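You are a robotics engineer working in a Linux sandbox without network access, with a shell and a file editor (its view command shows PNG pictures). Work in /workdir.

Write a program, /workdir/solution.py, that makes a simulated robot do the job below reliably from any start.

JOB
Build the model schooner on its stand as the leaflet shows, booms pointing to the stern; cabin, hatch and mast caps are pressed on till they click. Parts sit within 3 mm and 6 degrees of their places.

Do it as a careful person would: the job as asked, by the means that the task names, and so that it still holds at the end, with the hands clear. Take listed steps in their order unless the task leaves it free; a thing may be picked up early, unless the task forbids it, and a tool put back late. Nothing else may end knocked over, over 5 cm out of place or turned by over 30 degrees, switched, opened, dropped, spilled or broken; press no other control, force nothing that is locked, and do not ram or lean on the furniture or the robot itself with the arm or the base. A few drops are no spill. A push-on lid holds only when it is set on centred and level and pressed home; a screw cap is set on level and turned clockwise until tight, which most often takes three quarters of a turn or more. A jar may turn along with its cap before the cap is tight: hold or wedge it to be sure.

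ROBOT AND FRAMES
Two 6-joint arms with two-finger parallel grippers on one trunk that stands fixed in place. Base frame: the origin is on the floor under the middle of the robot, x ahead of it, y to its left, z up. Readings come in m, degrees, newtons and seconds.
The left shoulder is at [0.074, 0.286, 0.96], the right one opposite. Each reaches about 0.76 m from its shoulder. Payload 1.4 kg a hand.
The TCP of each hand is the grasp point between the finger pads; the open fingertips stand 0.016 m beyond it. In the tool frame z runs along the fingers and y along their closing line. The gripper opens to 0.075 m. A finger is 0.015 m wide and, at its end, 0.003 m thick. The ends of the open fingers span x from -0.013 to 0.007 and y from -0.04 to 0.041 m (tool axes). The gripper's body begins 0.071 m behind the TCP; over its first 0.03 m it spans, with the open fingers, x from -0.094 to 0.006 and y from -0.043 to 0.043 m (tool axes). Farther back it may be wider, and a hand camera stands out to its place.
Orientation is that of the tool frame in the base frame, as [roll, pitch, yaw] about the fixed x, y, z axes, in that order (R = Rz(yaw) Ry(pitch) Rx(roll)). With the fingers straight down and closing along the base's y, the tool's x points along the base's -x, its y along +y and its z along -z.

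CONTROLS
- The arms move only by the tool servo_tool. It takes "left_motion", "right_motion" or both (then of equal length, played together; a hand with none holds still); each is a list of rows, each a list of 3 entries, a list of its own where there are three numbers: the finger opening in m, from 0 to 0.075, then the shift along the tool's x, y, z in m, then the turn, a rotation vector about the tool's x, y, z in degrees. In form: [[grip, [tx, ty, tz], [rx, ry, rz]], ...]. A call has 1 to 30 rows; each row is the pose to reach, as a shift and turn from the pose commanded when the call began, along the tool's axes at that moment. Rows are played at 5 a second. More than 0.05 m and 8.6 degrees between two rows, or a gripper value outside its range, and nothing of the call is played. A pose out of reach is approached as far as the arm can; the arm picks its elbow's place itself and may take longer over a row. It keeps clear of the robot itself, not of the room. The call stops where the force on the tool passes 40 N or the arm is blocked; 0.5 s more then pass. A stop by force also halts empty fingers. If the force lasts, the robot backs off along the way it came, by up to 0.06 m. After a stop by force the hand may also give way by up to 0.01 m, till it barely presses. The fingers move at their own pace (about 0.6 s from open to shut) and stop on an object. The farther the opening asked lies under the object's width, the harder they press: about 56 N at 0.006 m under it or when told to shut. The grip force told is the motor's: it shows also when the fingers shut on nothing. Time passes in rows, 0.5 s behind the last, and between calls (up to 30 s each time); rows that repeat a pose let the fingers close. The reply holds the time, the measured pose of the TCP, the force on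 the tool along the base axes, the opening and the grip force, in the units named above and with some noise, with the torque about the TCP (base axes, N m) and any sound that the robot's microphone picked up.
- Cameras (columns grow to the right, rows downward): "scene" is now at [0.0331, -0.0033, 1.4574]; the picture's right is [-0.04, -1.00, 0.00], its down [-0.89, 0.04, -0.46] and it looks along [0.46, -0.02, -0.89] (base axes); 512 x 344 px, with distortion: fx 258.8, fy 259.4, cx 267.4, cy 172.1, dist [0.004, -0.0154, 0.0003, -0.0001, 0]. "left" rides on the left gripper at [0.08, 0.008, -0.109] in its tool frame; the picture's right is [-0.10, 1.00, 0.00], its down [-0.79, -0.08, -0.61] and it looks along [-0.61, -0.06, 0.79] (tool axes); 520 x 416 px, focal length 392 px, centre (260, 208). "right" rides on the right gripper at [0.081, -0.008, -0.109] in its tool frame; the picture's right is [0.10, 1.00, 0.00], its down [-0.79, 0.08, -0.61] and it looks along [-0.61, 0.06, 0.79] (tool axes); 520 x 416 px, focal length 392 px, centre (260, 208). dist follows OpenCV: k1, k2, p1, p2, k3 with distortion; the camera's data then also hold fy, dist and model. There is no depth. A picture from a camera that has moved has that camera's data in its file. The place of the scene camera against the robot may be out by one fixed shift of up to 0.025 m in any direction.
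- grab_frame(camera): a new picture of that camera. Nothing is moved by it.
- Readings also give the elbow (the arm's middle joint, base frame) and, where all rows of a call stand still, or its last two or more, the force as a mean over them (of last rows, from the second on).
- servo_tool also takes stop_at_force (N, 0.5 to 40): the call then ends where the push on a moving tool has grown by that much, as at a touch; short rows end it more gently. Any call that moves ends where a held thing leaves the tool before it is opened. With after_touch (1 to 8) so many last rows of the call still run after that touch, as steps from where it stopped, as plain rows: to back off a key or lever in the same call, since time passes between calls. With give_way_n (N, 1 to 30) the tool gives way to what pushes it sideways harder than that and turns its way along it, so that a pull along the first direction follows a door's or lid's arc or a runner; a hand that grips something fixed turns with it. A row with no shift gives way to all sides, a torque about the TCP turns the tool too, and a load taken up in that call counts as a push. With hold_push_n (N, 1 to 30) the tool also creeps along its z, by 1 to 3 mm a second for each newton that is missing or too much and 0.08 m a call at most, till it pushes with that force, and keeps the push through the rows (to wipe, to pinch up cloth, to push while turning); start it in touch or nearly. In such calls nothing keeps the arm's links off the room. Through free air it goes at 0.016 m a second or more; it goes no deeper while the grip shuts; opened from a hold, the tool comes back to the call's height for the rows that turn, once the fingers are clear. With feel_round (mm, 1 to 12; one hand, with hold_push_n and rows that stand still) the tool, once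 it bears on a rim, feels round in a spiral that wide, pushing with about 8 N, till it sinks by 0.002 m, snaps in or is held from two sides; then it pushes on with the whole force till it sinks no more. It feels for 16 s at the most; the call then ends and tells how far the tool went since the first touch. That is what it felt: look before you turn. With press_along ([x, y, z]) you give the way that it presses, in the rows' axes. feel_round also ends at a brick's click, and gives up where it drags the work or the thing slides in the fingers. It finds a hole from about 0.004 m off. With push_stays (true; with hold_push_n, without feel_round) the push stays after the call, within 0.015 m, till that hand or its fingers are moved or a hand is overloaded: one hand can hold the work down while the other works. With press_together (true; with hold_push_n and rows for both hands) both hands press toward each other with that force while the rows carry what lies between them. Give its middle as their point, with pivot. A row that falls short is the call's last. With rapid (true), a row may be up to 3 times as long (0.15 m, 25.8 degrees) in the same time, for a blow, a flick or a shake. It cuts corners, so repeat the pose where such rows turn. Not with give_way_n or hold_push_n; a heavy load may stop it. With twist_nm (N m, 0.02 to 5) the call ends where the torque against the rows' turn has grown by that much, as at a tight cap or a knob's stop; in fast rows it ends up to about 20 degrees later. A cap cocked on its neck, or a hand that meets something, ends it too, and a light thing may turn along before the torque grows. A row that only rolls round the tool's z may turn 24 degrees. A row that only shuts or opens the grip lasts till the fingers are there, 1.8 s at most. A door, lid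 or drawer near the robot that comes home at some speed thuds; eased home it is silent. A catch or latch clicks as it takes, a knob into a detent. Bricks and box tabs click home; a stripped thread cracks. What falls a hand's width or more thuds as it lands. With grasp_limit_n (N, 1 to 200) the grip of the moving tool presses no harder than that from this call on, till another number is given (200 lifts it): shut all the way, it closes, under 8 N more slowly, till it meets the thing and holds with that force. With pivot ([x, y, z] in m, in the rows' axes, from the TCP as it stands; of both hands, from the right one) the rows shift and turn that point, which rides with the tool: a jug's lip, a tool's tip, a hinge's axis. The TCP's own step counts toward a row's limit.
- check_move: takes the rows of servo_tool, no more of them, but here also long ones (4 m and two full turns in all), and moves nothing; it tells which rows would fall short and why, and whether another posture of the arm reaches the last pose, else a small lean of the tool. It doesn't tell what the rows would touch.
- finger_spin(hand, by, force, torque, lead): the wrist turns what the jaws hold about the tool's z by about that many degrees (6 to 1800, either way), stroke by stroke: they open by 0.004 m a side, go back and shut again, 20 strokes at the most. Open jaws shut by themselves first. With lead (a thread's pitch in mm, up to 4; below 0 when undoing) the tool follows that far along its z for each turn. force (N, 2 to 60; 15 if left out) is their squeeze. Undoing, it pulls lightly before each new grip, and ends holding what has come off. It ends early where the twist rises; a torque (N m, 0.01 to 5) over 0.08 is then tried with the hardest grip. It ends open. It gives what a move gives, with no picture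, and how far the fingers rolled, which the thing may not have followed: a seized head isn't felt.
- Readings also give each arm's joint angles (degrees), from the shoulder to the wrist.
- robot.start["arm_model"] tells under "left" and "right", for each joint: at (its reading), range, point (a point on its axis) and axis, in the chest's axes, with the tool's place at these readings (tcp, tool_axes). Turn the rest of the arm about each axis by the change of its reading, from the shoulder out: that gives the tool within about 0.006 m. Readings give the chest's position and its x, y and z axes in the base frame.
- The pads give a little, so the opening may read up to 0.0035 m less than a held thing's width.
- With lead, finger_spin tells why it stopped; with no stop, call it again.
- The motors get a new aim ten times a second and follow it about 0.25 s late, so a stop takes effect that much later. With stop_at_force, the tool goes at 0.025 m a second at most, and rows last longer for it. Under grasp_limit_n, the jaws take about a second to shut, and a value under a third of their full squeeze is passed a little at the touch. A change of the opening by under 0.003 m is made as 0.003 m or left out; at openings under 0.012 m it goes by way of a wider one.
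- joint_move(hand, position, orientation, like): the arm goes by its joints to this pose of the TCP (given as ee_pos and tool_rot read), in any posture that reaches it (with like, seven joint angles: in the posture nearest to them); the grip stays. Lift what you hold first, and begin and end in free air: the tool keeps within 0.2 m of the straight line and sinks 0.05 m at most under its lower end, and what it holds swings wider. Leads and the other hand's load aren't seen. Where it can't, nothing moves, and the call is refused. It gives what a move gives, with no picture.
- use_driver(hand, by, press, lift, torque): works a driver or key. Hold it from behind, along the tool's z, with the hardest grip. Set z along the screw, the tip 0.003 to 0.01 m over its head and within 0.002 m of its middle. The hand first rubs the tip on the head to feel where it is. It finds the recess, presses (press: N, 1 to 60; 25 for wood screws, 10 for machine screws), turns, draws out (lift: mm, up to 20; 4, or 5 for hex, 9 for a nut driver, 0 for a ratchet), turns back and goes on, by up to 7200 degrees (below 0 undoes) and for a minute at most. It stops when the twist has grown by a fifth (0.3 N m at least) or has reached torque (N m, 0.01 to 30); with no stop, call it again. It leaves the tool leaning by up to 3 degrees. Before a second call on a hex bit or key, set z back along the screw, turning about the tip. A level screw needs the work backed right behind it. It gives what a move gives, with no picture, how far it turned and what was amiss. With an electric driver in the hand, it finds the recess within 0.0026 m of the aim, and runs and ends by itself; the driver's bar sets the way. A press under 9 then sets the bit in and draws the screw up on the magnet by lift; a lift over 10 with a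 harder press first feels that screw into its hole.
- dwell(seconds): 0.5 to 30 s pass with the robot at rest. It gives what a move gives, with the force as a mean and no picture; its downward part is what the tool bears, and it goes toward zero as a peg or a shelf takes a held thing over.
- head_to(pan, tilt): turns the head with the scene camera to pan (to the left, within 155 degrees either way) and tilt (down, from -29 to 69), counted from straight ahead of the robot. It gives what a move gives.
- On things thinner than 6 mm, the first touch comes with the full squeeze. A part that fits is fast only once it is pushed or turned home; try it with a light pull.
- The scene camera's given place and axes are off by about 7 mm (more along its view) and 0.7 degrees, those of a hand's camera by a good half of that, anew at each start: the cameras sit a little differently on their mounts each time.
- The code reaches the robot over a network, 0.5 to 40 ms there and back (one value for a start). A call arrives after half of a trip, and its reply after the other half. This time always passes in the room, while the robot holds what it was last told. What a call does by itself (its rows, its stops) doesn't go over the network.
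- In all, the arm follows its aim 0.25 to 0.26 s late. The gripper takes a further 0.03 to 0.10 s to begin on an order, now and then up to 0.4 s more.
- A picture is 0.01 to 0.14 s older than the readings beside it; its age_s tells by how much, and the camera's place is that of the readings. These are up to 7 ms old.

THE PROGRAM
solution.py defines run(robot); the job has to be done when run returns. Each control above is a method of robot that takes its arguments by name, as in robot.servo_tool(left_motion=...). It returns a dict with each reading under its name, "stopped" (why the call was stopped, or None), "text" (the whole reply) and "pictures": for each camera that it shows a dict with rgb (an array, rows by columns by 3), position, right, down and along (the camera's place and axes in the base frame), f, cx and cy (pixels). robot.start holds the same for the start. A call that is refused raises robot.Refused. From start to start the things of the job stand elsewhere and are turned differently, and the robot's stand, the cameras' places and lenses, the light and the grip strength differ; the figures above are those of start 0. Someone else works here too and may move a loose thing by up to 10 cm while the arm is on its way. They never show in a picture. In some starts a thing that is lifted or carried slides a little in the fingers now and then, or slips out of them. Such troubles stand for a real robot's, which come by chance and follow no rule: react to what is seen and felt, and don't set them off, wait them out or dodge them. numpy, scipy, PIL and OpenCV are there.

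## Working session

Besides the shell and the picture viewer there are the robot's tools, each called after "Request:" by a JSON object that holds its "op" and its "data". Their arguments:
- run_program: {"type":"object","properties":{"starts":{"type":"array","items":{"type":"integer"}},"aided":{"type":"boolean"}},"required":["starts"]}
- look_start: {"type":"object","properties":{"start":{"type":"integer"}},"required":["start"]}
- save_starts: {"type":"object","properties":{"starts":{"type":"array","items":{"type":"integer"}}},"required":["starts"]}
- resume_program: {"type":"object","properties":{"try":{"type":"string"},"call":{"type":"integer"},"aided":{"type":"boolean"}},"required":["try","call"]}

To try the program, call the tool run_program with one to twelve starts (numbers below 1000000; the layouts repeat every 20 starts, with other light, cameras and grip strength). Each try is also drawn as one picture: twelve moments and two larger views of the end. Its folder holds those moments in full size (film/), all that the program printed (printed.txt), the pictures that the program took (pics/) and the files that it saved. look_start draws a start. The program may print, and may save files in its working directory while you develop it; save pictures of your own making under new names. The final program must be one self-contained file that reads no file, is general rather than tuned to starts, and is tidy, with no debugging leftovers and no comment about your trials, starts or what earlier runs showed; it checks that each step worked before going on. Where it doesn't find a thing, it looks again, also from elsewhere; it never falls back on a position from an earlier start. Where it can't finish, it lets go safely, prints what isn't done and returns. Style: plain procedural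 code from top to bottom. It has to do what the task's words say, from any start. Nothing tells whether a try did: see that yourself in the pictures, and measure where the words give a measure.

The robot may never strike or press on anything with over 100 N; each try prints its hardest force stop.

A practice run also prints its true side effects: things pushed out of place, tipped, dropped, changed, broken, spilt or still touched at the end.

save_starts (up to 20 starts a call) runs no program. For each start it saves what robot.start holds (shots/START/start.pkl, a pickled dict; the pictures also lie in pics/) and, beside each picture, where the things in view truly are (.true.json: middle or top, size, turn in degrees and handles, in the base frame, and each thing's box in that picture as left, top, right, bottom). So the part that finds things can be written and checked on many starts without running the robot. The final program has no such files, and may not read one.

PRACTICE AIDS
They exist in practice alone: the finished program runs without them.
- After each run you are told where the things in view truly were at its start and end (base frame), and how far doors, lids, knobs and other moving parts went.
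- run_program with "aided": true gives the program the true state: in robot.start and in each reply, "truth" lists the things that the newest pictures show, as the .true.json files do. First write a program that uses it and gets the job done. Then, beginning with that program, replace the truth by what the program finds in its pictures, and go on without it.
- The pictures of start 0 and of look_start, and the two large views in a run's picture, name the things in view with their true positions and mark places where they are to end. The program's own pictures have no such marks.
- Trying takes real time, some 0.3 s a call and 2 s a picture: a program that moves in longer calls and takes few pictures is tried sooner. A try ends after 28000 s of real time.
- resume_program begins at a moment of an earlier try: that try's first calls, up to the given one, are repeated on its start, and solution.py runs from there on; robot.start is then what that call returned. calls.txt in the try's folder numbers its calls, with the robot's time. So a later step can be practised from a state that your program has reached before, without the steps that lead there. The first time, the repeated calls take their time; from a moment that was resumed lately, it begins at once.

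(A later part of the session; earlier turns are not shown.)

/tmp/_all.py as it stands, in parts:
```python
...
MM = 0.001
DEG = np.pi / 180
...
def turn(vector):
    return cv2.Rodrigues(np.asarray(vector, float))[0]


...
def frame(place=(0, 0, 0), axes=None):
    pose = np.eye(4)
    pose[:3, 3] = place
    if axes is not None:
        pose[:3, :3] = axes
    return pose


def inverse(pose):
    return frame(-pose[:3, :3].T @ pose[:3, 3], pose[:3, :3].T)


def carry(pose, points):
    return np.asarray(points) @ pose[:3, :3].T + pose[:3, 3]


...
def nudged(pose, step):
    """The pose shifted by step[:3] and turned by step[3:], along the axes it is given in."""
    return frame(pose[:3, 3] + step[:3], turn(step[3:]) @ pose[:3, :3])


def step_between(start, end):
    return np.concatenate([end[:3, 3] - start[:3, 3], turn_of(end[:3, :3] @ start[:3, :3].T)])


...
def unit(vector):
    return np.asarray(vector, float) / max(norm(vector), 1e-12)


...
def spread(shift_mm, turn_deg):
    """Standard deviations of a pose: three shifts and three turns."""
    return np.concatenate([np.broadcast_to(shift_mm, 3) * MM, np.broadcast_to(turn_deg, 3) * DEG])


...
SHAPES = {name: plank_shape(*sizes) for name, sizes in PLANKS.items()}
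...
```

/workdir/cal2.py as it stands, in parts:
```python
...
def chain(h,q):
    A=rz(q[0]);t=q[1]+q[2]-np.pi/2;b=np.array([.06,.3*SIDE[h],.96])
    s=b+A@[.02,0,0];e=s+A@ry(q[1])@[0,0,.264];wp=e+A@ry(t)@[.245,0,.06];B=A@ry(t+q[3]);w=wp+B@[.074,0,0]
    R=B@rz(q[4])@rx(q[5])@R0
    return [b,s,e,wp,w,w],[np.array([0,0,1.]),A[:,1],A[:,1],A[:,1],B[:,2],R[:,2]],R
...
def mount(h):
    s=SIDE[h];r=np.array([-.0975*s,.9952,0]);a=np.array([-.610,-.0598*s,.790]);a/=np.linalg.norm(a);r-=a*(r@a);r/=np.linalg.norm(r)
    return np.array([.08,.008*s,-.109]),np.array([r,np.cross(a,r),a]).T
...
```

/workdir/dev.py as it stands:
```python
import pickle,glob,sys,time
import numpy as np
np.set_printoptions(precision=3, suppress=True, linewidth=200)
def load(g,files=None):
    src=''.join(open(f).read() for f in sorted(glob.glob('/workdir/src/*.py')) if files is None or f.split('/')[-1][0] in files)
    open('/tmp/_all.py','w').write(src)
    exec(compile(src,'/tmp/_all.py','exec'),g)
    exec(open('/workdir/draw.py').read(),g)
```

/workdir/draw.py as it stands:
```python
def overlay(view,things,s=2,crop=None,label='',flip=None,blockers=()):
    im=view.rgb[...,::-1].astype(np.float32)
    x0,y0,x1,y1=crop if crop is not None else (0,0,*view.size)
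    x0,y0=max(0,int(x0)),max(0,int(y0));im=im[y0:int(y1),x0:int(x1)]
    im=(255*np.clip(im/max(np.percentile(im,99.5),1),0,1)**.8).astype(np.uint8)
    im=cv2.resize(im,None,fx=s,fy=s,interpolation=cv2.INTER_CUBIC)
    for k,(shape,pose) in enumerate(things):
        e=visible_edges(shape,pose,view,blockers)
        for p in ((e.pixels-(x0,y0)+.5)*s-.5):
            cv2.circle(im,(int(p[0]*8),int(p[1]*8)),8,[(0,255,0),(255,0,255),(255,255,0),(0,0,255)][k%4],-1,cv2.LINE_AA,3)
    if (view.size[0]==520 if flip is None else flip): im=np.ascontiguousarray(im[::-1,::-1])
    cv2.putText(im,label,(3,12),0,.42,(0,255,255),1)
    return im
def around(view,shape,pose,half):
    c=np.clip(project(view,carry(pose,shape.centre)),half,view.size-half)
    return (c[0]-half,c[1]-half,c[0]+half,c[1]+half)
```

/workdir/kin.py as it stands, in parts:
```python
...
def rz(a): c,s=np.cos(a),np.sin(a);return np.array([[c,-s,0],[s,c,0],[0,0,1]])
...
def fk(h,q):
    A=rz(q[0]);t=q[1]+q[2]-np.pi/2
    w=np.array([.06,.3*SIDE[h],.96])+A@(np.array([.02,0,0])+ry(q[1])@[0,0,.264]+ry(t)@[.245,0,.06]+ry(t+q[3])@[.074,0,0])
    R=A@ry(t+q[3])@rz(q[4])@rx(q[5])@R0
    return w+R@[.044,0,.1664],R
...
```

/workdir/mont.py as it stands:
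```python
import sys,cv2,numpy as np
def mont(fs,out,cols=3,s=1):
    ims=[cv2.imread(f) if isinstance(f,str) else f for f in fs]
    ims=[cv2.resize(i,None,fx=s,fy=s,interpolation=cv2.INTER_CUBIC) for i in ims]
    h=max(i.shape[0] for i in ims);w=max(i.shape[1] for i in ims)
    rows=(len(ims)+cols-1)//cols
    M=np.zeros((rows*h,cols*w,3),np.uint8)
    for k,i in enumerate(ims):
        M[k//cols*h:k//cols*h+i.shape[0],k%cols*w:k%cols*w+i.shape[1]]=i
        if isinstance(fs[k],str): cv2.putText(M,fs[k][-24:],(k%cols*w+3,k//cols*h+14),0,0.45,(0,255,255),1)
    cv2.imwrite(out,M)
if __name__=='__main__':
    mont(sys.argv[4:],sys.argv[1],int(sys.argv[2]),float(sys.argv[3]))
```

View /workdir/v/b.png

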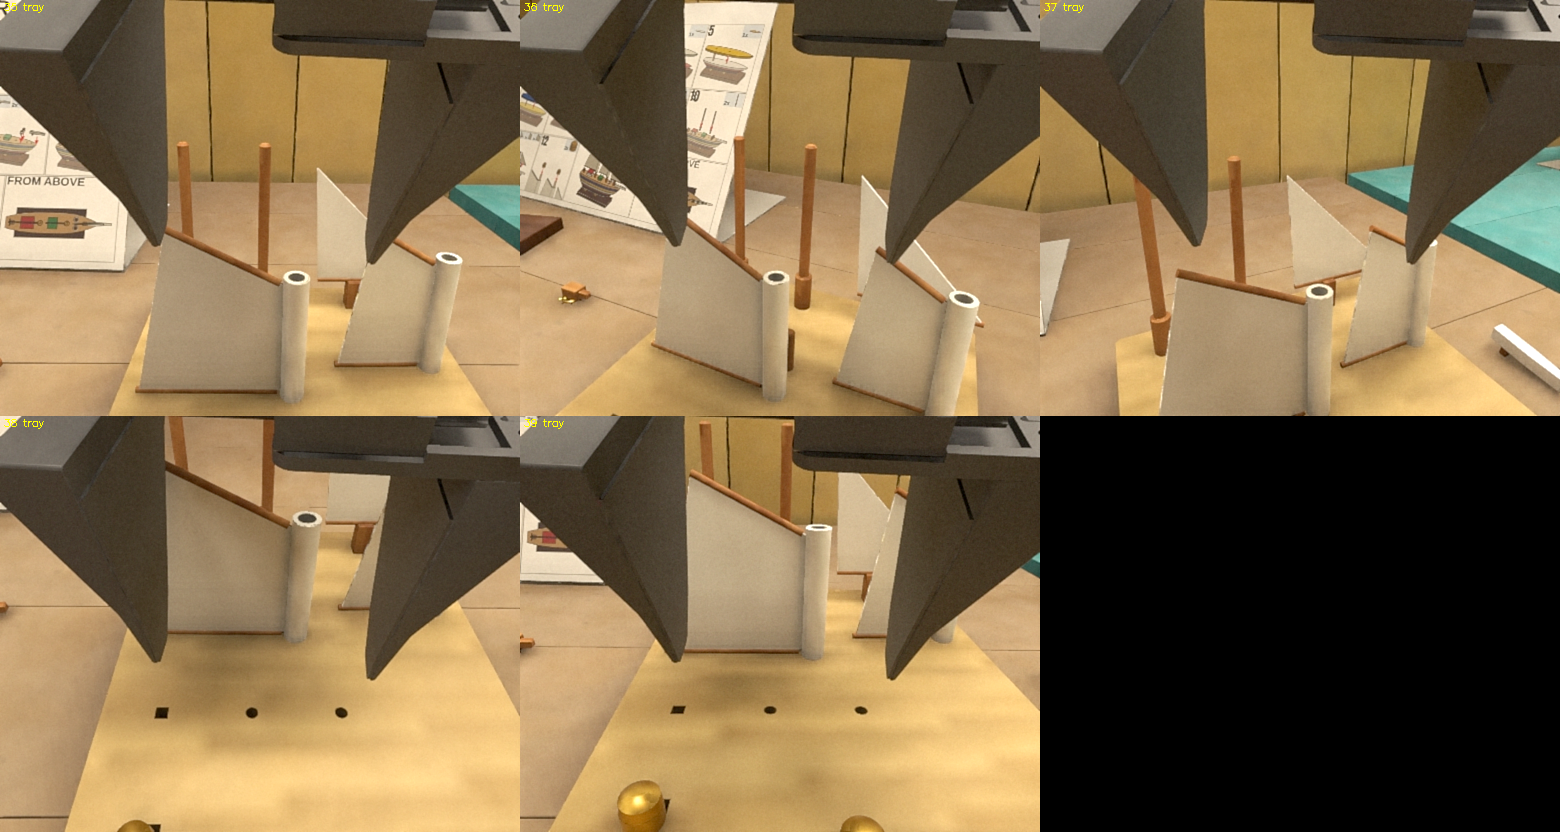

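View /workdir/v/a.png

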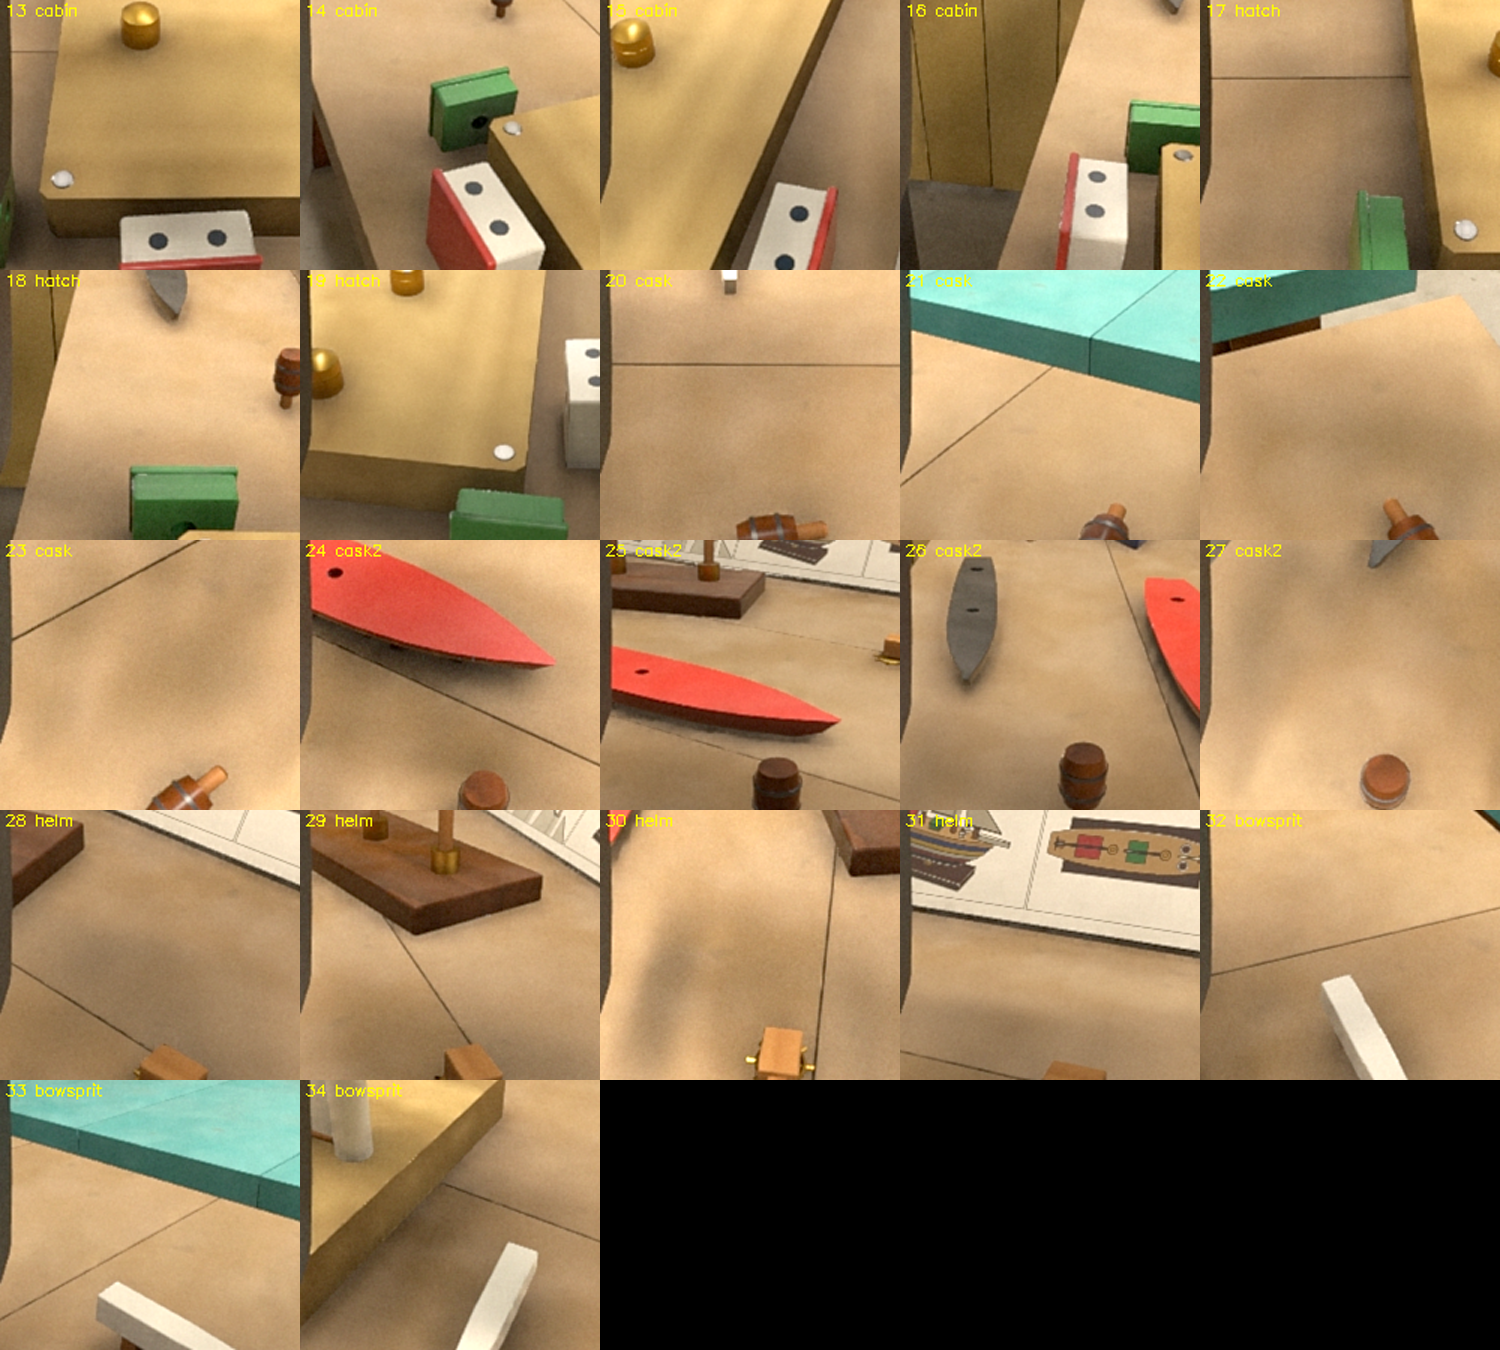

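```bash
cd /workdir && cat t2.py t4.py
```

```text
import dev;dev.load(globals());from dev import *
from mont import mont
import kin,cal2
from scipy.optimize import least_squares
L=[l for l in pickle.load(open('runs/005_start1/log.pkl','rb')) if l['name']=='cal'][1:]
D=pickle.load(open('v/D.pkl','rb'));x,XX,obs=pickle.load(open('v/fit.pkl','rb'));h='left';mc,mR=cal2.mount(h)
def cam(d,x):
    q=d['q']+x[:6]+x[6:12]*d['tau']+x[12:18]*d['dir']+x[24:30]*np.tanh(d['tau']/.03)
    p,R=kin.fk(h,q);return frame(p,R),frame(p+R@(mc+x[18:21]),R@mR@turn(x[21:24]))
W={n:frame(np.r_[XX[b,:2],.74],turn(Z*heading(XX[b]-XX[a]))) for n,a,b in(('deck',9,11),('blue plank',0,2),('yellow plank',4,5),('white plank',6,7))}
M=[];VV={};ims=[];t0=time.time()
for i,(d,l) in enumerate(zip(D,L)):
    v=make_view(l['pic']);tool,v.pose=cam(d,x);v.blockers=gripper(tool,.075)
    th=[]
    for n in W:
        sft,sc=best_shift(v,[(SHAPES[n],W[n])],16)
        dist=norm(W[n][:3,3]-v.pose[:3,3])
        r=fit_shape(SHAPES[n],W[n],[v],spread(8,2),(5,3,2,2),start=shifted(W[n],v.pose[:3,:3]@np.r_[sft*dist/v.focal,0]))
        if r.count>40 and r.support>.4: M.append((i,n,v.pose,r));VV.setdefault(n,[]).append((r.count*r.support,v,r.pose));th.append((SHAPES[n],r.pose))
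    ims.append(overlay(v,th,1.5,label=str([round(m[3].support,2) for m in M if m[0]==i])))
print(time.time()-t0,len(M))
mont(ims[:4],'v/a.png',2)
pickle.dump((M,W),open('v/M.pkl','wb'))

if len(sys.argv)>1:
  from fitg import search
  for n in VV:
    vs=sorted(VV[n],key=lambda a:-a[0])[:10];pl=PLANKS[n]
    def f(p):
        H=[(hh[0]+(p[6] if hh[0]==-72 else 0),hh[1],hh[2]+p[7],hh[3]) for hh in pl[4]]
        sh=plank_shape(p[:3],p[3:6],pl[2],0,H)
        return np.mean([fit_shape(sh,T,[v],spread(8,2),(3,2)).support for _,v,T in vs])
    print(n);search(f,[*pl[0],*pl[1],0,0],[1,1,1,.5,.6,.5,.3,.2],2)
import dev;dev.load(globals());from dev import *
import kin,cal2
from scipy.optimize import least_squares
D=pickle.load(open('v/D.pkl','rb'));M,W=pickle.load(open('v/M.pkl','rb'));h='left';mc,mR=cal2.mount(h)
names=list(W);truth={'deck':(.301,.192,.4),'blue plank':(.406,.2,-.5),'yellow plank':(.536,.208,-2),'white plank':(.66,.26,-3)}
def sq(H):
    w,U=np.linalg.eigh(H);w=np.maximum(w,1e-6);return (U*np.sqrt(w)).T
ms=[(i,n,c,nudged(r.pose,np.linalg.solve(r.information+np.diag(spread(50,20)**-2),r.pull)),sq(r.information)) for i,n,c,r in M]
def objs(v): return {n:nudged(W[n],np.r_[v[3*k:3*k+2],0,0,0,v[3*k+2]]) for k,n in enumerate(names)}
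def meas(cam,O,m):
    i,n,c,T,S=m;return S@step_between(T,c@inverse(cam)@O[n])
G=dict(off=[.04]*6,compl=[.001,.003,.004,.02,.04,.1],dir=[.01]*6,gsign=[.01]*6,mp=[.0005]*3,mr=[.004]*3,base=[.02]*3,tilt=[.02]*2,link=[.005]*4,gain=[.02]*6,sin=[.02]*6,cos=[.02]*6,cdir=[.5]*6)
def model(d,P):
    g=lambda k:P.get(k,np.zeros(len(G[k])))
    q=d['q']+g('off')+g('compl')*d['tau']+g('dir')*d['dir']+g('gsign')*np.tanh(d['tau']/.03)+g('gain')*(d['q']-[0,.6,1.5,.8,0,0])+g('sin')*np.sin(d['q'])+g('cos')*np.cos(d['q'])+g('cdir')*(d['qc']-d['q'])
    p,R=kin.fk(h,q);Pt,A,_=cal2.chain(h,q);l=g('link')
    p=p+l[0]*unit(Pt[2]-Pt[1])+l[1]*unit(Pt[3]-Pt[2])+l[2]*unit(Pt[4]-Pt[3])+l[3]*A[1]
    c=frame(p+R@(mc+np.array([1.58,2.7,1.16])*MM+g('mp')),R@mR@turn(np.array([.47,.4,.3])*DEG+g('mr')))
    B=frame(Pt[0]+g('base'),turn(np.r_[g('tilt'),0]))@frame(-Pt[0])
    return B@c
def run(keys,show=False):
    sig=np.concatenate([G[k] for k in keys]);ix=np.cumsum([0]+[len(G[k]) for k in keys]);n=ix[-1]
    un=lambda v:{k:v[a:b] for k,a,b in zip(keys,ix,ix[1:])}
    def res(v):
        O=objs(v[n:]);P=un(v);C=[model(d,P) for d in D]
        return np.concatenate([meas(C[m[0]],O,m) for m in ms]+[v[:n]/sig]+[(carry(O[k],SHAPES[k].centre)[:2]-truth[k][:2])/.001*('base' in keys) for k in O])
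    v0=np.zeros(n+12);v0[:6]=np.radians([1.3,-1,1,-5,-1.6,2])
    s=least_squares(res,v0,x_scale=np.r_[sig,[.003]*12],max_nfev=4)
    s=least_squares(res,s.x,loss='soft_l1',f_scale=2,x_scale=np.r_[sig,[.003]*12],max_nfev=12)
    print(keys,round(s.cost),np.median(abs(s.fun)).round(2))
    P=un(s.x);O=objs(s.x[n:])
    print('   ',{k:(P[k]*(1000 if k in('mp','base','link') else 1/DEG if k!='cdir' else 1)).round(2).tolist() for k in P},((carry(O['deck'],SHAPES['deck'].centre)[:2]-truth['deck'][:2])/MM).round(1))
b=['off','compl','dir','gsign','mp','mr']
for e in (['base'],['base','tilt'],['base','tilt','link'],['gain'],['sin','cos'],['base','tilt','link','sin','cos']): run(b+e)
```

```bash
cd /workdir && cat > t5.py <<'E'
import dev;dev.load(globals());from dev import *
import kin,cal2
from scipy.optimize import least_squares
D=pickle.load(open('v/D.pkl','rb'));M,W=pickle.load(open('v/M.pkl','rb'));h='left';mc,mR=cal2.mount(h)
names=list(W);truth={'deck':(.301,.192,.4),'blue plank':(.406,.2,-.5),'yellow plank':(.536,.208,-2),'white plank':(.66,.26,-3)}
def sq(H):
    w,U=np.linalg.eigh(H);w=np.maximum(w,1e-6);return (U*np.sqrt(w)).T
ms=[(i,n,c,nudged(r.pose,np.linalg.solve(r.information+np.diag(spread(50,20)**-2),r.pull)),sq(r.information)) for i,n,c,r in M]
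def objs(v): return {n:nudged(W[n],np.r_[v[3*k:3*k+2],0,0,0,v[3*k+2]]) for k,n in enumerate(names)}
def meas(cam,O,m):
    i,n,c,T,S=m;return S@step_between(T,c@inverse(cam)@O[n])
MOUNT=frame(mc+np.array([1.58,2.7,1.16])*MM,mR@turn(np.array([.47,.4,.3])*DEG))
n=len(D)
T0=[frame(*kin.fk(h,d['q'])) for d in D]
E0=np.array([step_between(T0[i],[m[2] for m in ms if m[0]==i][0]@inverse(MOUNT)) if any(m[0]==i for m in ms) else np.zeros(6) for i in range(n)])
from scipy.sparse import lil_matrix
def res(v):
    O=objs(v[6*n:]);C=[nudged(T0[i],v[6*i:6*i+6])@MOUNT for i in range(n)]
    return np.concatenate([meas(C[m[0]],O,m) for m in ms]+[(v[:6*n]-E0.ravel())/np.tile(spread(30,10),n)]+[(carry(O[k],SHAPES[k].centre)[:2]-truth[k][:2])/.0005 for k in O])
v0=np.r_[E0.ravel(),np.zeros(12)]
s=least_squares(res,v0,x_scale=.003,max_nfev=6)
s=least_squares(res,s.x,x_scale=.003,max_nfev=8,loss='soft_l1',f_scale=2)
C=np.linalg.inv(s.jac.T@s.jac);sd=np.sqrt(np.diag(C))[:6*n].reshape(n,6)/spread(1,1)
E=s.x[:6*n].reshape(n,6);print(s.cost)
for i in range(n):
    R=T0[i][:3,:3]
    print(i,np.degrees(D[i]['q']).round(0).astype(int),(T0[i][:3,3]*1000).round().astype(int),'dp',(E[i,:3]/MM).round(1),'dr',(E[i,3:]/DEG).round(1),'tool dp',(R.T@E[i,:3]/MM).round(1),'sd',sd[i,:3].max().round(1),sd[i,3:].max().round(2))
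pickle.dump((E,sd,T0,C),open('v/E.pkl','wb'))
E
python t5.py
```

```text
511.76490927199444
0 [-29  14 108  59  14  53] [352 223 909] dp [ -3.1 -12.6   1.1] dr [-3.7 -3.4 -1. ] tool dp [-11.5  -4.6  -4. ] sd 0.6 0.16
1 [  4  55  54  74 -22 -85] [541 226 881] dp [4.1 6.7 2.8] dr [ 0.1 -5.5 -0.8] tool dp [-5.2 -4.  -5.2] sd 0.6 0.17
2 [-30  30  95  51  19 -55] [400 126 851] dp [-3.2 -9.1  4.7] dr [-3.2 -3.4 -1.2] tool dp [ 5.  -6.1 -7.3] sd 0.4 0.13
3 [-8 43 82 41 -8 -1] [498 211 814] dp [-0.5 -1.3  8. ] dr [-1.2 -5.3 -1.5] tool dp [-1.5 -2.6 -7.5] sd 0.5 0.16
4 [ -9  45  75  51   8 -91] [538 205 830] dp [-3.2  1.6  8.5] dr [-1.6 -5.2 -1.1] tool dp [-2.3  2.  -8.7] sd 0.6 0.24
5 [-19  33  99  69  -3 -53] [306 169 852] dp [-0.3 -5.1 -3.9] dr [-3.4 -5.5 -0.6] tool dp [ 2.1 -5.   3.4] sd 0.5 0.15
6 [-25 -17 145  36   0  42] [266 237 873] dp [-1.2 -9.9  9.7] dr [-3.4 -4.4 -1.7] tool dp [-10.7  -3.2  -8.3] sd 0.6 0.14
7 [-16  17 114  41  -4  13] [360 214 852] dp [ 0.9 -5.6  5.5] dr [-2.6 -5.1 -1.6] tool dp [-4.3 -4.6 -4.8] sd 0.5 0.13
8 [-14  49  65  62  12  29] [506 244 852] dp [ 2.2 -3.7  7.9] dr [-2.3 -2.9 -1.5] tool dp [-3.8  0.5 -8.1] sd 1.1 0.29
9 [-36  -6 139  36  14 -93] [273 143 860] dp [ -6.9 -12.7  10. ] dr [-3.3 -3.4 -1.4] tool dp [ 11.7  -3.2 -12.6] sd 0.5 0.12
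10 [-11  27  90  66  -9 -69] [401 169 909] dp [-2.2 -3.2  4.4] dr [-1.7 -5.6 -1.3] tool dp [ 4.5  0.1 -3.7] sd 0.5 0.13
11 [-15  50  68  73   1  69] [465 239 835] dp [ 4.9 -4.2 -2.8] dr [-3.3 -4.3 -0.7] tool dp [-5.   4.8  1.6] sd 0.4 0.14
12 [ -11    2  116   50  -11 -109] [376 165 940] dp [-4.4 -4.  12.5] dr [-1.1 -5.2 -1.6] tool dp [  6.6   3.2 -11.8] sd 0.5 0.12
13 [-14  35  90  60  -4 -39] [394 175 853] dp [-0.1 -2.8  1.8] dr [-2.2 -5.3 -0.9] tool dp [ 1.4 -2.6 -1.7] sd 0.5 0.15
14 [ -4   0 150  12 -22 -97] [314 179 840] dp [-6.1 -1.  13.3] dr [-0.2 -6.  -1.4] tool dp [  6.5   2.7 -12.8] sd 0.5 0.12
15 [-14  30  93  45  11 -30] [454 212 864] dp [-0.8 -2.1  7. ] dr [-2.1 -4.5 -1.7] tool dp [-0.7 -1.3 -7.1] sd 0.9 0.21
16 [-15  23 109  46   3 108] [424 255 846] dp [ 0.5 -7.4  6.8] dr [-2.6 -4.1 -1.2] tool dp [-5.6  4.5 -7.1] sd 0.4 0.12
17 [-15  40  67  76  -4 -20] [425 170 910] dp [ 2.1 -3.1  0.3] dr [-2.4 -5.1 -1.1] tool dp [-1.7 -3.3 -0.3] sd 0.5 0.13
18 [-18   1 139  29   1 -63] [287 189 832] dp [-1.4 -5.1  8.2] dr [-2.3 -5.1 -1.4] tool dp [ 3.9 -3.8 -8.1] sd 0.5 0.13
19 [-25  20 105  55  16  96] [415 232 898] dp [-3.  -9.9  3.2] dr [-3.6 -3.1 -0.9] tool dp [-8.8  2.4 -5.9] sd 0.5 0.12
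20 [-16  23 115  47  -1  78] [360 256 820] dp [ 1.3 -9.1  2.6] dr [-3.  -4.6 -1.4] tool dp [-9.   1.6 -2.7] sd 0.4 0.13
21 [-50  24 122  42  23  48] [297 166 824] dp [ -8.9 -17.1  -2.7] dr [-4.9 -1.4 -0.9] tool dp [-17.8  -5.8  -5.4] sd 0.5 0.17
22 [  9  27 120  39 -23 -84] [371 243 815] dp [-3.4  3.8  5.7] dr [ 0.5 -6.3 -1.2] tool dp [-1.5  3.5 -6.6] sd 0.6 0.35
23 [-37  16 124  43  16  30] [294 206 837] dp [ -4.3 -14.7  -0.1] dr [-4.3 -2.7 -0.9] tool dp [-11.6  -9.   -4.2] sd 0.6 0.17
24 [-21  23 115  23  16  -2] [415 208 826] dp [-2.2 -7.5  8.7] dr [-2.4 -4.2 -2. ] tool dp [-3.3 -5.5 -9.8] sd 0.3 0.12
25 [  1  18 112  53 -23 108] [390 280 856] dp [ 2.6 -2.2  8.2] dr [-1.2 -5.8 -1.3] tool dp [-4.4  3.6 -6.8] sd 0.4 0.12
26 [-19  43  61  83   5  17] [431 197 924] dp [ 4.6 -5.8 -2.5] dr [-3.2 -4.2 -0.7] tool dp [-7.4 -1.9  1.5] sd 0.7 0.16
27 [ -6  44  87  66  -7 -23] [376 232 819] dp [ 0.5 -0.9 -4.3] dr [-2.2 -6.5 -1. ] tool dp [-1.5 -1.1  4. ] sd 0.4 0.2
28 [-13  21  93  62   0  15] [393 238 917] dp [ 1.8 -5.6  3.8] dr [-2.3 -4.8 -1.2] tool dp [-4.4 -4.1 -3.6] sd 0.5 0.13
29 [ -2  53  62  61 -14 -66] [535 206 844] dp [2.5 4.5 5.3] dr [-0.4 -5.3 -1. ] tool dp [-4.1 -1.2 -6. ] sd 0.6 0.2
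30 [  6  16 108  50 -17 103] [424 329 883] dp [ 1.5 -0.2 10.1] dr [-0.7 -5.6 -1.5] tool dp [-2.5  3.1 -9.4] sd 0.5 0.12
31 [-30   6 126  48   1  42] [285 208 865] dp [ -2.  -11.8   2.1] dr [-4.6 -4.1 -1.4] tool dp [-10.6  -5.6  -2.2] sd 0.6 0.18
32 [ -8  22 114  50 -16  73] [347 252 827] dp [ 2.8 -4.9  2.8] dr [-2.4 -5.9 -1.2] tool dp [-5.9  1.5 -1.8] sd 0.4 0.12
33 [-19  29  98  55   0  69] [405 220 849] dp [ 0.8 -8.1  2.2] dr [-3.3 -4.2 -1.1] tool dp [-8.1  0.4 -2.3] sd 0.4 0.12
34 [ -5  45  73  76  -7 -32] [412 228 865] dp [ 2.   0.  -2.5] dr [-1.7 -6.  -1. ] tool dp [-2.4 -1.   1.9] sd 0.4 0.13
35 [-13  34  98  39   0  24] [443 230 818] dp [ 1.1 -3.3  6.5] dr [-2.4 -4.7 -1.5] tool dp [-3.9 -1.5 -6.1] sd 0.3 0.12
36 [-13  39  95  57  -5 -30] [368 188 814] dp [ 0.9 -2.3 -1.1] dr [-2.6 -5.6 -0.9] tool dp [-0.4 -2.5  1. ] sd 0.4 0.15
37 [ -5  26 110  20  -7  30] [469 264 824] dp [-0.6 -1.5 13.6] dr [-0.8 -5.1 -1.8] tool dp [ -5.8  -0.2 -12.3] sd 0.5 0.18
38 [-23  15 104  79  -4  40] [277 226 930] dp [ 0.5 -9.5 -5. ] dr [-4.4 -4.7 -0.5] tool dp [-9.6 -2.8  4.1] sd 0.9 0.26
39 [-11  30 102  36  -4  51] [450 244 825] dp [ 1.3 -4.8  8. ] dr [-1.9 -4.9 -1.7] tool dp [-6.2 -0.3 -7.1] sd 0.3 0.12
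40 [-32  22  92  77  12  73] [364 200 936] dp [ -1.3 -12.9  -3.3] dr [-4.8 -2.5 -0.7] tool dp [-13.2   2.5  -0.4] sd 1.1 0.32
41 [-12  56  51  71  -6 -46] [511 153 859] dp [8.2 2.4 1.6] dr [-1.5 -5.  -0.8] tool dp [-8.1 -2.7 -1.6] sd 0.8 0.24
42 [-14  35  77  70  -3  14] [419 209 901] dp [ 2.1 -4.6  1. ] dr [-2.5 -4.8 -1. ] tool dp [-4.  -3.1 -0.9] sd 0.5 0.13
43 [ -4  19 129  37 -14 -82] [312 198 811] dp [-1.6 -0.4  5.6] dr [-1.6 -5.9 -1.4] tool dp [ 2.1  1.8 -5.2] sd 0.5 0.18
```

```bash
cd /workdir && cat > t6.py <<'E'
import dev;dev.load(globals());from dev import *
import kin,cal2
from scipy.optimize import least_squares
D=pickle.load(open('v/D.pkl','rb'));E,sd,T0,C=pickle.load(open('v/E.pkl','rb'));h='left';n=len(D)
S=[np.linalg.inv(np.linalg.cholesky(C[6*i:6*i+6,6*i:6*i+6])) for i in range(n)]
TT=[nudged(T0[i],E[i]) for i in range(n)]
G=dict(off=[.04]*6,compl=[.001,.003,.004,.02,.04,.1],dir=[.01]*6,gsign=[.01]*6,mp=[.0005]*3,mr=[.004]*3,base=[.03]*3,tilt=[.02]*2,link=[.02]*4,gain=[.02]*6,sin=[.02]*6,cos=[.02]*6,cdir=[.5]*6,tp=[.02]*3,s2=[.02]*6,c2=[.02]*6,scale=[1]*1,skew=[.01]*10)
def model(d,P):
    g=lambda k:P.get(k,np.zeros(len(G[k])))
    q=d['q']+g('off')+g('compl')*d['tau']+g('dir')*d['dir']+g('gsign')*np.tanh(d['tau']/.03)+g('gain')*(d['q']-[0,.6,1.5,.8,0,0])+g('sin')*np.sin(d['q'])+g('cos')*np.cos(d['q'])+g('cdir')*(d['qc']-d['q'])+g('s2')*np.sin(2*d['q'])+g('c2')*np.cos(2*d['q'])
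    p,R=kin.fk(h,q);Pt,A,_=cal2.chain(h,q);l=g('link')
    p=p+l[0]*unit(Pt[2]-Pt[1])+l[1]*unit(Pt[3]-Pt[2])+l[2]*unit(Pt[4]-Pt[3])+l[3]*A[1]+R@g('tp')
    p=p+g('scale')[0]*(p-kin.fk(h,d['q'])[0])
    T=frame(p+R@g('mp'),R@turn(g('mr')))
    if 'skew' in P:
        sk=P['skew']
        for j in range(4,-1,-1):
            a=unit(Pt[min(j+1,4)]-Pt[j]) if 0<j<4 else (kin.rz(q[0])[:,0] if j==0 else R[:,2]);b=np.cross(A[j],a) if j>0 else A[1]
            T=frame(Pt[j+1],turn(a*sk[2*j]+(b if j<4 else np.cross(A[4],a))*sk[2*j+1]))@frame(-Pt[j+1])@T
    B=frame(Pt[0]+g('base'),turn(np.r_[g('tilt'),0]))@frame(-Pt[0])
    return B@T
def run(keys,show=False):
    sig=np.concatenate([G[k] for k in keys]);ix=np.cumsum([0]+[len(G[k]) for k in keys]);m=ix[-1]
    un=lambda v:{k:v[a:b] for k,a,b in zip(keys,ix,ix[1:])}
    def res(v):
        P=un(v);return np.concatenate([S[i]@step_between(model(d,P),TT[i]) for i,d in enumerate(D)]+[v/sig])
    v0=np.zeros(m);v0[:6]=np.radians([1.3,-1,1,-5,-1.6,2])
    s=least_squares(res,v0,x_scale=sig,max_nfev=6)
    P=un(s.x);r=np.array([step_between(model(d,P),TT[i]) for i,d in enumerate(D)])/spread(1,1)
    print(keys[3:],round(2*s.cost),r.std(0).round(2))
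    print('   ',{k:(P[k]*(1000 if k in('mp','base','link','tp') else 1/DEG if k not in('cdir','scale') else 1)).round(2).tolist() for k in P})
    if show:
        for i in np.argsort([d['q'][2] for d in D]): print(i,np.degrees(D[i]['q']).round().astype(int),D[i]['dir'].astype(int),r[i].round(1))
b=['off','base','compl']
run(b+['mp','mr'],True)
for e in (['dir'],['gsign'],['tilt'],['link'],['tp'],['gain'],['sin','cos'],['s2','c2'],['scale'],['cdir'],['skew']): run(b+['mp','mr']+e)
E
python t6.py
```

```text
['mp', 'mr'] 2634 [1.66 1.02 1.16 0.2  0.32 0.21]
    {'off': [1.04, -0.6, 1.13, -6.25, -1.48, 2.25], 'base': [-18.81, -3.08, 7.95], 'compl': [-0.0, 0.04, 0.04, 0.42, 1.7, 0.74], 'mp': [-1.22, 0.15, -0.53], 'mr': [0.06, -0.26, -0.0]}
41 [-12  56  51  71  -6 -46] [ 1  1 -1 -1 -1 -1] [ 5.5  2.3 -2.   0.4  0.2  0.5]
1 [  4  55  54  74 -22 -85] [ 1  1 -1  1 -1 -1] [ 5.7  0.5 -1.7  0.3  0.5  0.2]
26 [-19  43  61  83   5  17] [-1  1 -1  1  1 -1] [ 1.3  0.9 -0.7  0.3  0.1  0.4]
29 [ -2  53  62  61 -14 -66] [ 1  1 -1 -1 -1 -1] [ 2.9  0.1 -0.1  0.3  0.4  0.2]
8 [-14  49  65  62  12  29] [ 1  1 -1  1  1  1] [ 0.3  0.   6.3  0.5  1.4 -0.1]
17 [-15  40  67  76  -4 -20] [-1  1 -1  1 -1 -1] [-1.3  0.1 -0.1  0.3  0.   0.1]
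11 [-15  50  68  73   1  69] [-1  1 -1  1  1  1] [ 2.9  1.8 -0.9  0.1  0.2  0.2]
34 [ -5  45  73  76  -7 -32] [ 1  1 -1  1 -1 -1] [ 0.6 -0.8  0.3  0.3 -0.2 -0.1]
4 [ -9  45  75  51   8 -91] [-1  1 -1  1  1 -1] [-1.9  1.4  0.1 -0.2 -0.7  0.3]
42 [-14  35  77  70  -3  14] [-1 -1  1 -1  1  1] [-1.4 -0.4  0.5  0.3  0.3  0.2]
3 [-8 43 82 41 -8 -1] [ 1  1 -1 -1 -1  1] [-2.  -2.   1.2  0.2  0.1 -0. ]
27 [ -6  44  87  66  -7 -23] [ 1  1  1 -1 -1 -1] [-0.1 -0.6 -0.5  0.1 -0.8 -0.2]
13 [-14  35  90  60  -4 -39] [-1  1 -1  1  1  1] [-1.4 -0.1  0.2  0.3 -0.1  0.3]
10 [-11  27  90  66  -9 -69] [ 1  1 -1  1 -1  1] [-2.8 -2.2  0.4  0.3 -0.1 -0.1]
40 [-32  22  92  77  12  73] [-1 -1 -1  1  1  1] [ 1.   0.2 -0.7 -0.1  0.4  0.1]
15 [-14  30  93  45  11 -30] [-1  1 -1  1  1  1] [-1.   0.7  0.4 -0.1 -0.1 -0.2]
28 [-13  21  93  62   0  15] [-1 -1  1 -1  1  1] [-0.9 -1.3  0.9  0.2  0.2  0.1]
36 [-13  39  95  57  -5 -30] [-1  1 -1  1 -1 -1] [ 0.   0.6 -0.4  0.2 -0.3  0.1]
2 [-30  30  95  51  19 -55] [-1 -1  1 -1  1  1] [-1.8 -0.7 -0.1  0.2  0.   0.1]
33 [-19  29  98  55   0  69] [-1  1 -1  1  1 -1] [-0.2  0.3  0.   0.2  0.2  0.1]
35 [-13  34  98  39   0  24] [-1 -1  1 -1  1  1] [-0.1  0.3  0.7 -0.   0.2  0. ]
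5 [-19  33  99  69  -3 -53] [-1 -1  1  1 -1  1] [ 0.1  0.3 -0.4  0.1 -0.4  0.1]
39 [-11  30 102  36  -4  51] [ 1  1 -1 -1 -1  1] [ 0.2 -1.1  0.4  0.3  0.1 -0.2]
38 [-23  15 104  79  -4  40] [-1 -1 -1  1  1  1] [-0.1  1.2  0.1 -0.1 -0.2  0.2]
19 [-25  20 105  55  16  96] [-1  1 -1  1  1  1] [-0.1  0.4  0.2  0.1  0.2  0.3]
30 [  6  16 108  50 -17 103] [ 1 -1  1 -1 -1  1] [ 0.6 -0.7  0.6 -0.   0.1 -0.2]
0 [-29  14 108  59  14  53] [-1 -1 -1  1  1  1] [-1.3 -0.9  0.4  0.4 -0.   0.3]
16 [-15  23 109  46   3 108] [-1 -1  1  1 -1  1] [1.4 0.1 0.3 0.3 0.3 0.1]
37 [ -5  26 110  20  -7  30] [ 1 -1  1 -1 -1  1] [ 0.  -1.4  1.7  0.2  0.3 -0.2]
25 [  1  18 112  53 -23 108] [ 1 -1 -1  1 -1  1] [ 0.7 -0.9  0.7  0.2  0.2 -0.3]
7 [-16  17 114  41  -4  13] [ 1  1 -1  1 -1 -1] [-0.5 -0.2  0.1  0.  -0.  -0.2]
32 [ -8  22 114  50 -16  73] [ 1  1 -1  1 -1  1] [ 0.4  0.  -0.1  0.2 -0.1 -0.1]
20 [-16  23 115  47  -1  78] [ 1  1  1 -1 -1 -1] [ 0.9 -0.9 -0.   0.3  0.1 -0.2]
24 [-21  23 115  23  16  -2] [ 1  1 -1 -1 -1 -1] [-0.6 -1.7 -0.1  0.1 -0.1 -0.3]
12 [ -11    2  116   50  -11 -109] [ 1 -1  1 -1 -1 -1] [-1.3 -2.   1.2  0.2  0.2 -0.3]
22 [  9  27 120  39 -23 -84] [ 1  1 -1 -1 -1 -1] [ 0.9 -0.5 -0.   0.2  0.  -0.2]
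21 [-50  24 122  42  23  48] [-1  1  1 -1  1 -1] [-0.5 -1.7 -0.9  0.3 -0.1  0. ]
23 [-37  16 124  43  16  30] [-1 -1  1  1  1  1] [-0.1 -1.1  0.1  0.4  0.1  0.3]
31 [-30   6 126  48   1  42] [-1 -1  1 -1  1 -1] [-1.1  0.8 -0.6 -0.4 -0.1 -0.1]
43 [ -4  19 129  37 -14 -82] [ 1 -1  1 -1 -1 -1] [ 0.5  0.2 -0.2 -0.2  0.1 -0.3]
9 [-36  -6 139  36  14 -93] [-1 -1  1 -1  1 -1] [-1.4 -1.5 -0.2  0.1  0.   0. ]
18 [-18   1 139  29   1 -63] [-1 -1  1 -1  1 -1] [ 0.5  0.3 -0.8 -0.1 -0.1  0. ]
6 [-25 -17 145  36   0  42] [-1 -1  1 -1  1  1] [-0.   1.1  0.6 -0.3  0.2 -0.1]
14 [ -4   0 150  12 -22 -97] [ 1 -1  1 -1 -1 -1] [ 0.2 -0.9  0.1  0.1  0.1 -0.2]
['mp', 'mr', 'dir'] 2403 [1.72 0.92 1.16 0.2  0.33 0.17]
    {'off': [1.06, -0.36, 0.87, -6.21, -1.47, 2.28], 'base': [-19.34, -3.19, 7.52], 'compl': [-0.0, 0.03, 0.06, 0.39, 1.65, -1.9], 'mp': [-1.19, 0.14, -1.23], 'mr': [0.07, -0.27, -0.0], 'dir': [-0.1, 0.02, 0.03, 0.01, -0.05, -0.07]}
['mp', 'mr', 'gsign'] 2626 [1.66 1.02 1.16 0.2  0.32 0.21]
    {'off': [1.05, -0.56, 1.05, -6.26, -1.48, 2.26], 'base': [-18.82, -3.13, 8.04], 'compl': [-0.0, 0.04, 0.05, 0.48, 1.82, -1.13], 'mp': [-1.21, 0.15, -0.5], 'mr': [0.05, -0.26, -0.0], 'gsign': [-0.0, -0.03, 0.07, -0.02, -0.02, 0.07]}
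['mp', 'mr', 'tilt'] 2446 [1.61 1.06 1.13 0.2  0.31 0.2 ]
    {'off': [0.93, -1.3, 1.28, -6.19, -1.59, 2.11], 'base': [-18.17, -3.06, 7.69], 'compl': [0.0, 0.05, 0.03, 0.47, 1.25, 1.04], 'mp': [-1.27, 0.26, -0.72], 'mr': [0.08, -0.32, -0.02], 'tilt': [0.38, 0.39]}
['mp', 'mr', 'link'] 2216 [1.53 1.03 1.14 0.21 0.33 0.21]
    {'off': [1.18, -0.8, 1.1, -5.7, -1.45, 2.41], 'base': [-18.25, -2.48, 2.54], 'compl': [0.0, 0.04, -0.02, 0.44, 1.77, 1.58], 'mp': [-0.97, 0.3, -0.75], 'mr': [0.07, -0.28, -0.02], 'link': [2.71, -1.62, 0.15, -1.97]}
['mp', 'mr', 'tp'] 2626 [1.66 1.03 1.16 0.2  0.32 0.21]
    {'off': [1.04, -0.61, 1.14, -6.25, -1.48, 2.23], 'base': [-18.76, -3.11, 7.7], 'compl': [0.0, 0.04, 0.04, 0.41, 1.65, 0.88], 'mp': [-0.0, 0.0, -0.0], 'mr': [0.06, -0.26, 0.02], 'tp': [-1.25, 0.17, -0.77]}
['mp', 'mr', 'gain'] 2491 [1.61 1.03 1.14 0.2  0.31 0.22]
    {'off': [1.09, 0.17, 1.06, -6.44, -1.48, 2.27], 'base': [-18.01, -3.42, 8.77], 'compl': [-0.0, -0.04, 0.1, 0.64, 1.77, -0.67], 'mp': [-1.09, 0.13, -0.39], 'mr': [0.06, -0.26, 0.0], 'gain': [0.11, 0.91, 0.21, 0.38, -0.02, -0.05]}
['mp', 'mr', 'sin', 'cos'] 2443 [1.58 1.02 1.12 0.2  0.32 0.22]
    {'off': [0.11, 0.01, 0.94, -6.93, -2.1, 2.23], 'base': [-17.47, -3.23, 9.79], 'compl': [0.0, -0.15, 0.22, 0.55, 1.8, -0.88], 'mp': [-1.08, 0.11, 0.02], 'mr': [0.05, -0.27, 0.01], 'sin': [-0.08, 1.95, -0.24, 0.45, -0.07, -0.06], 'cos': [0.92, 0.06, -0.13, 0.06, 0.66, -0.05]}
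['mp', 'mr', 's2', 'c2'] 2496 [1.64 1.   1.12 0.2  0.3  0.21]
    {'off': [0.75, -0.67, 1.84, -6.49, -1.65, 2.21], 'base': [-18.15, -3.15, 8.06], 'compl': [0.0, 0.04, -0.07, 0.81, 2.02, 0.1], 'mp': [-1.04, 0.03, -0.69], 'mr': [0.06, -0.24, 0.02], 's2': [-0.14, -0.06, 0.0, 0.16, 0.08, -0.0], 'c2': [0.25, -0.05, 0.0, -0.23, 0.2, -0.01]}
['mp', 'mr', 'scale'] 2460 [1.53 1.05 1.16 0.2  0.31 0.21]
    {'off': [0.97, -1.32, 1.44, -6.01, -1.43, 2.14], 'base': [-18.68, -3.14, 7.11], 'compl': [-0.0, 0.06, 0.04, 0.53, 1.86, 0.43], 'mp': [-0.95, 0.02, -0.06], 'mr': [0.02, -0.29, 0.02], 'scale': [0.11]}
['mp', 'mr', 'cdir'] 2130 [1.52 0.98 1.17 0.21 0.36 0.19]
    {'off': [0.99, -0.95, 0.94, -6.0, -1.48, 2.22], 'base': [-18.93, -3.62, 5.8], 'compl': [0.0, 0.06, 0.03, 0.5, 1.7, 0.22], 'mp': [-1.11, 0.27, -1.18], 'mr': [0.08, -0.24, -0.02], 'cdir': [-0.18, 0.02, 0.07, 0.36, -0.06, -0.25]}
['mp', 'mr', 'skew'] 2064 [1.49 0.96 1.11 0.18 0.31 0.17]
    {'off': [0.45, -0.81, 1.24, -6.52, -1.29, 2.07], 'base': [-17.74, 0.03, 7.09], 'compl': [0.0, 0.05, 0.04, 0.44, 1.6, -3.49], 'mp': [-1.2, 0.27, -0.85], 'mr': [0.09, -0.3, -0.02], 'skew': [0.11, -0.05, 0.07, -0.48, 0.27, -0.19, -0.22, 0.12, 0.13, 0.36]}
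```

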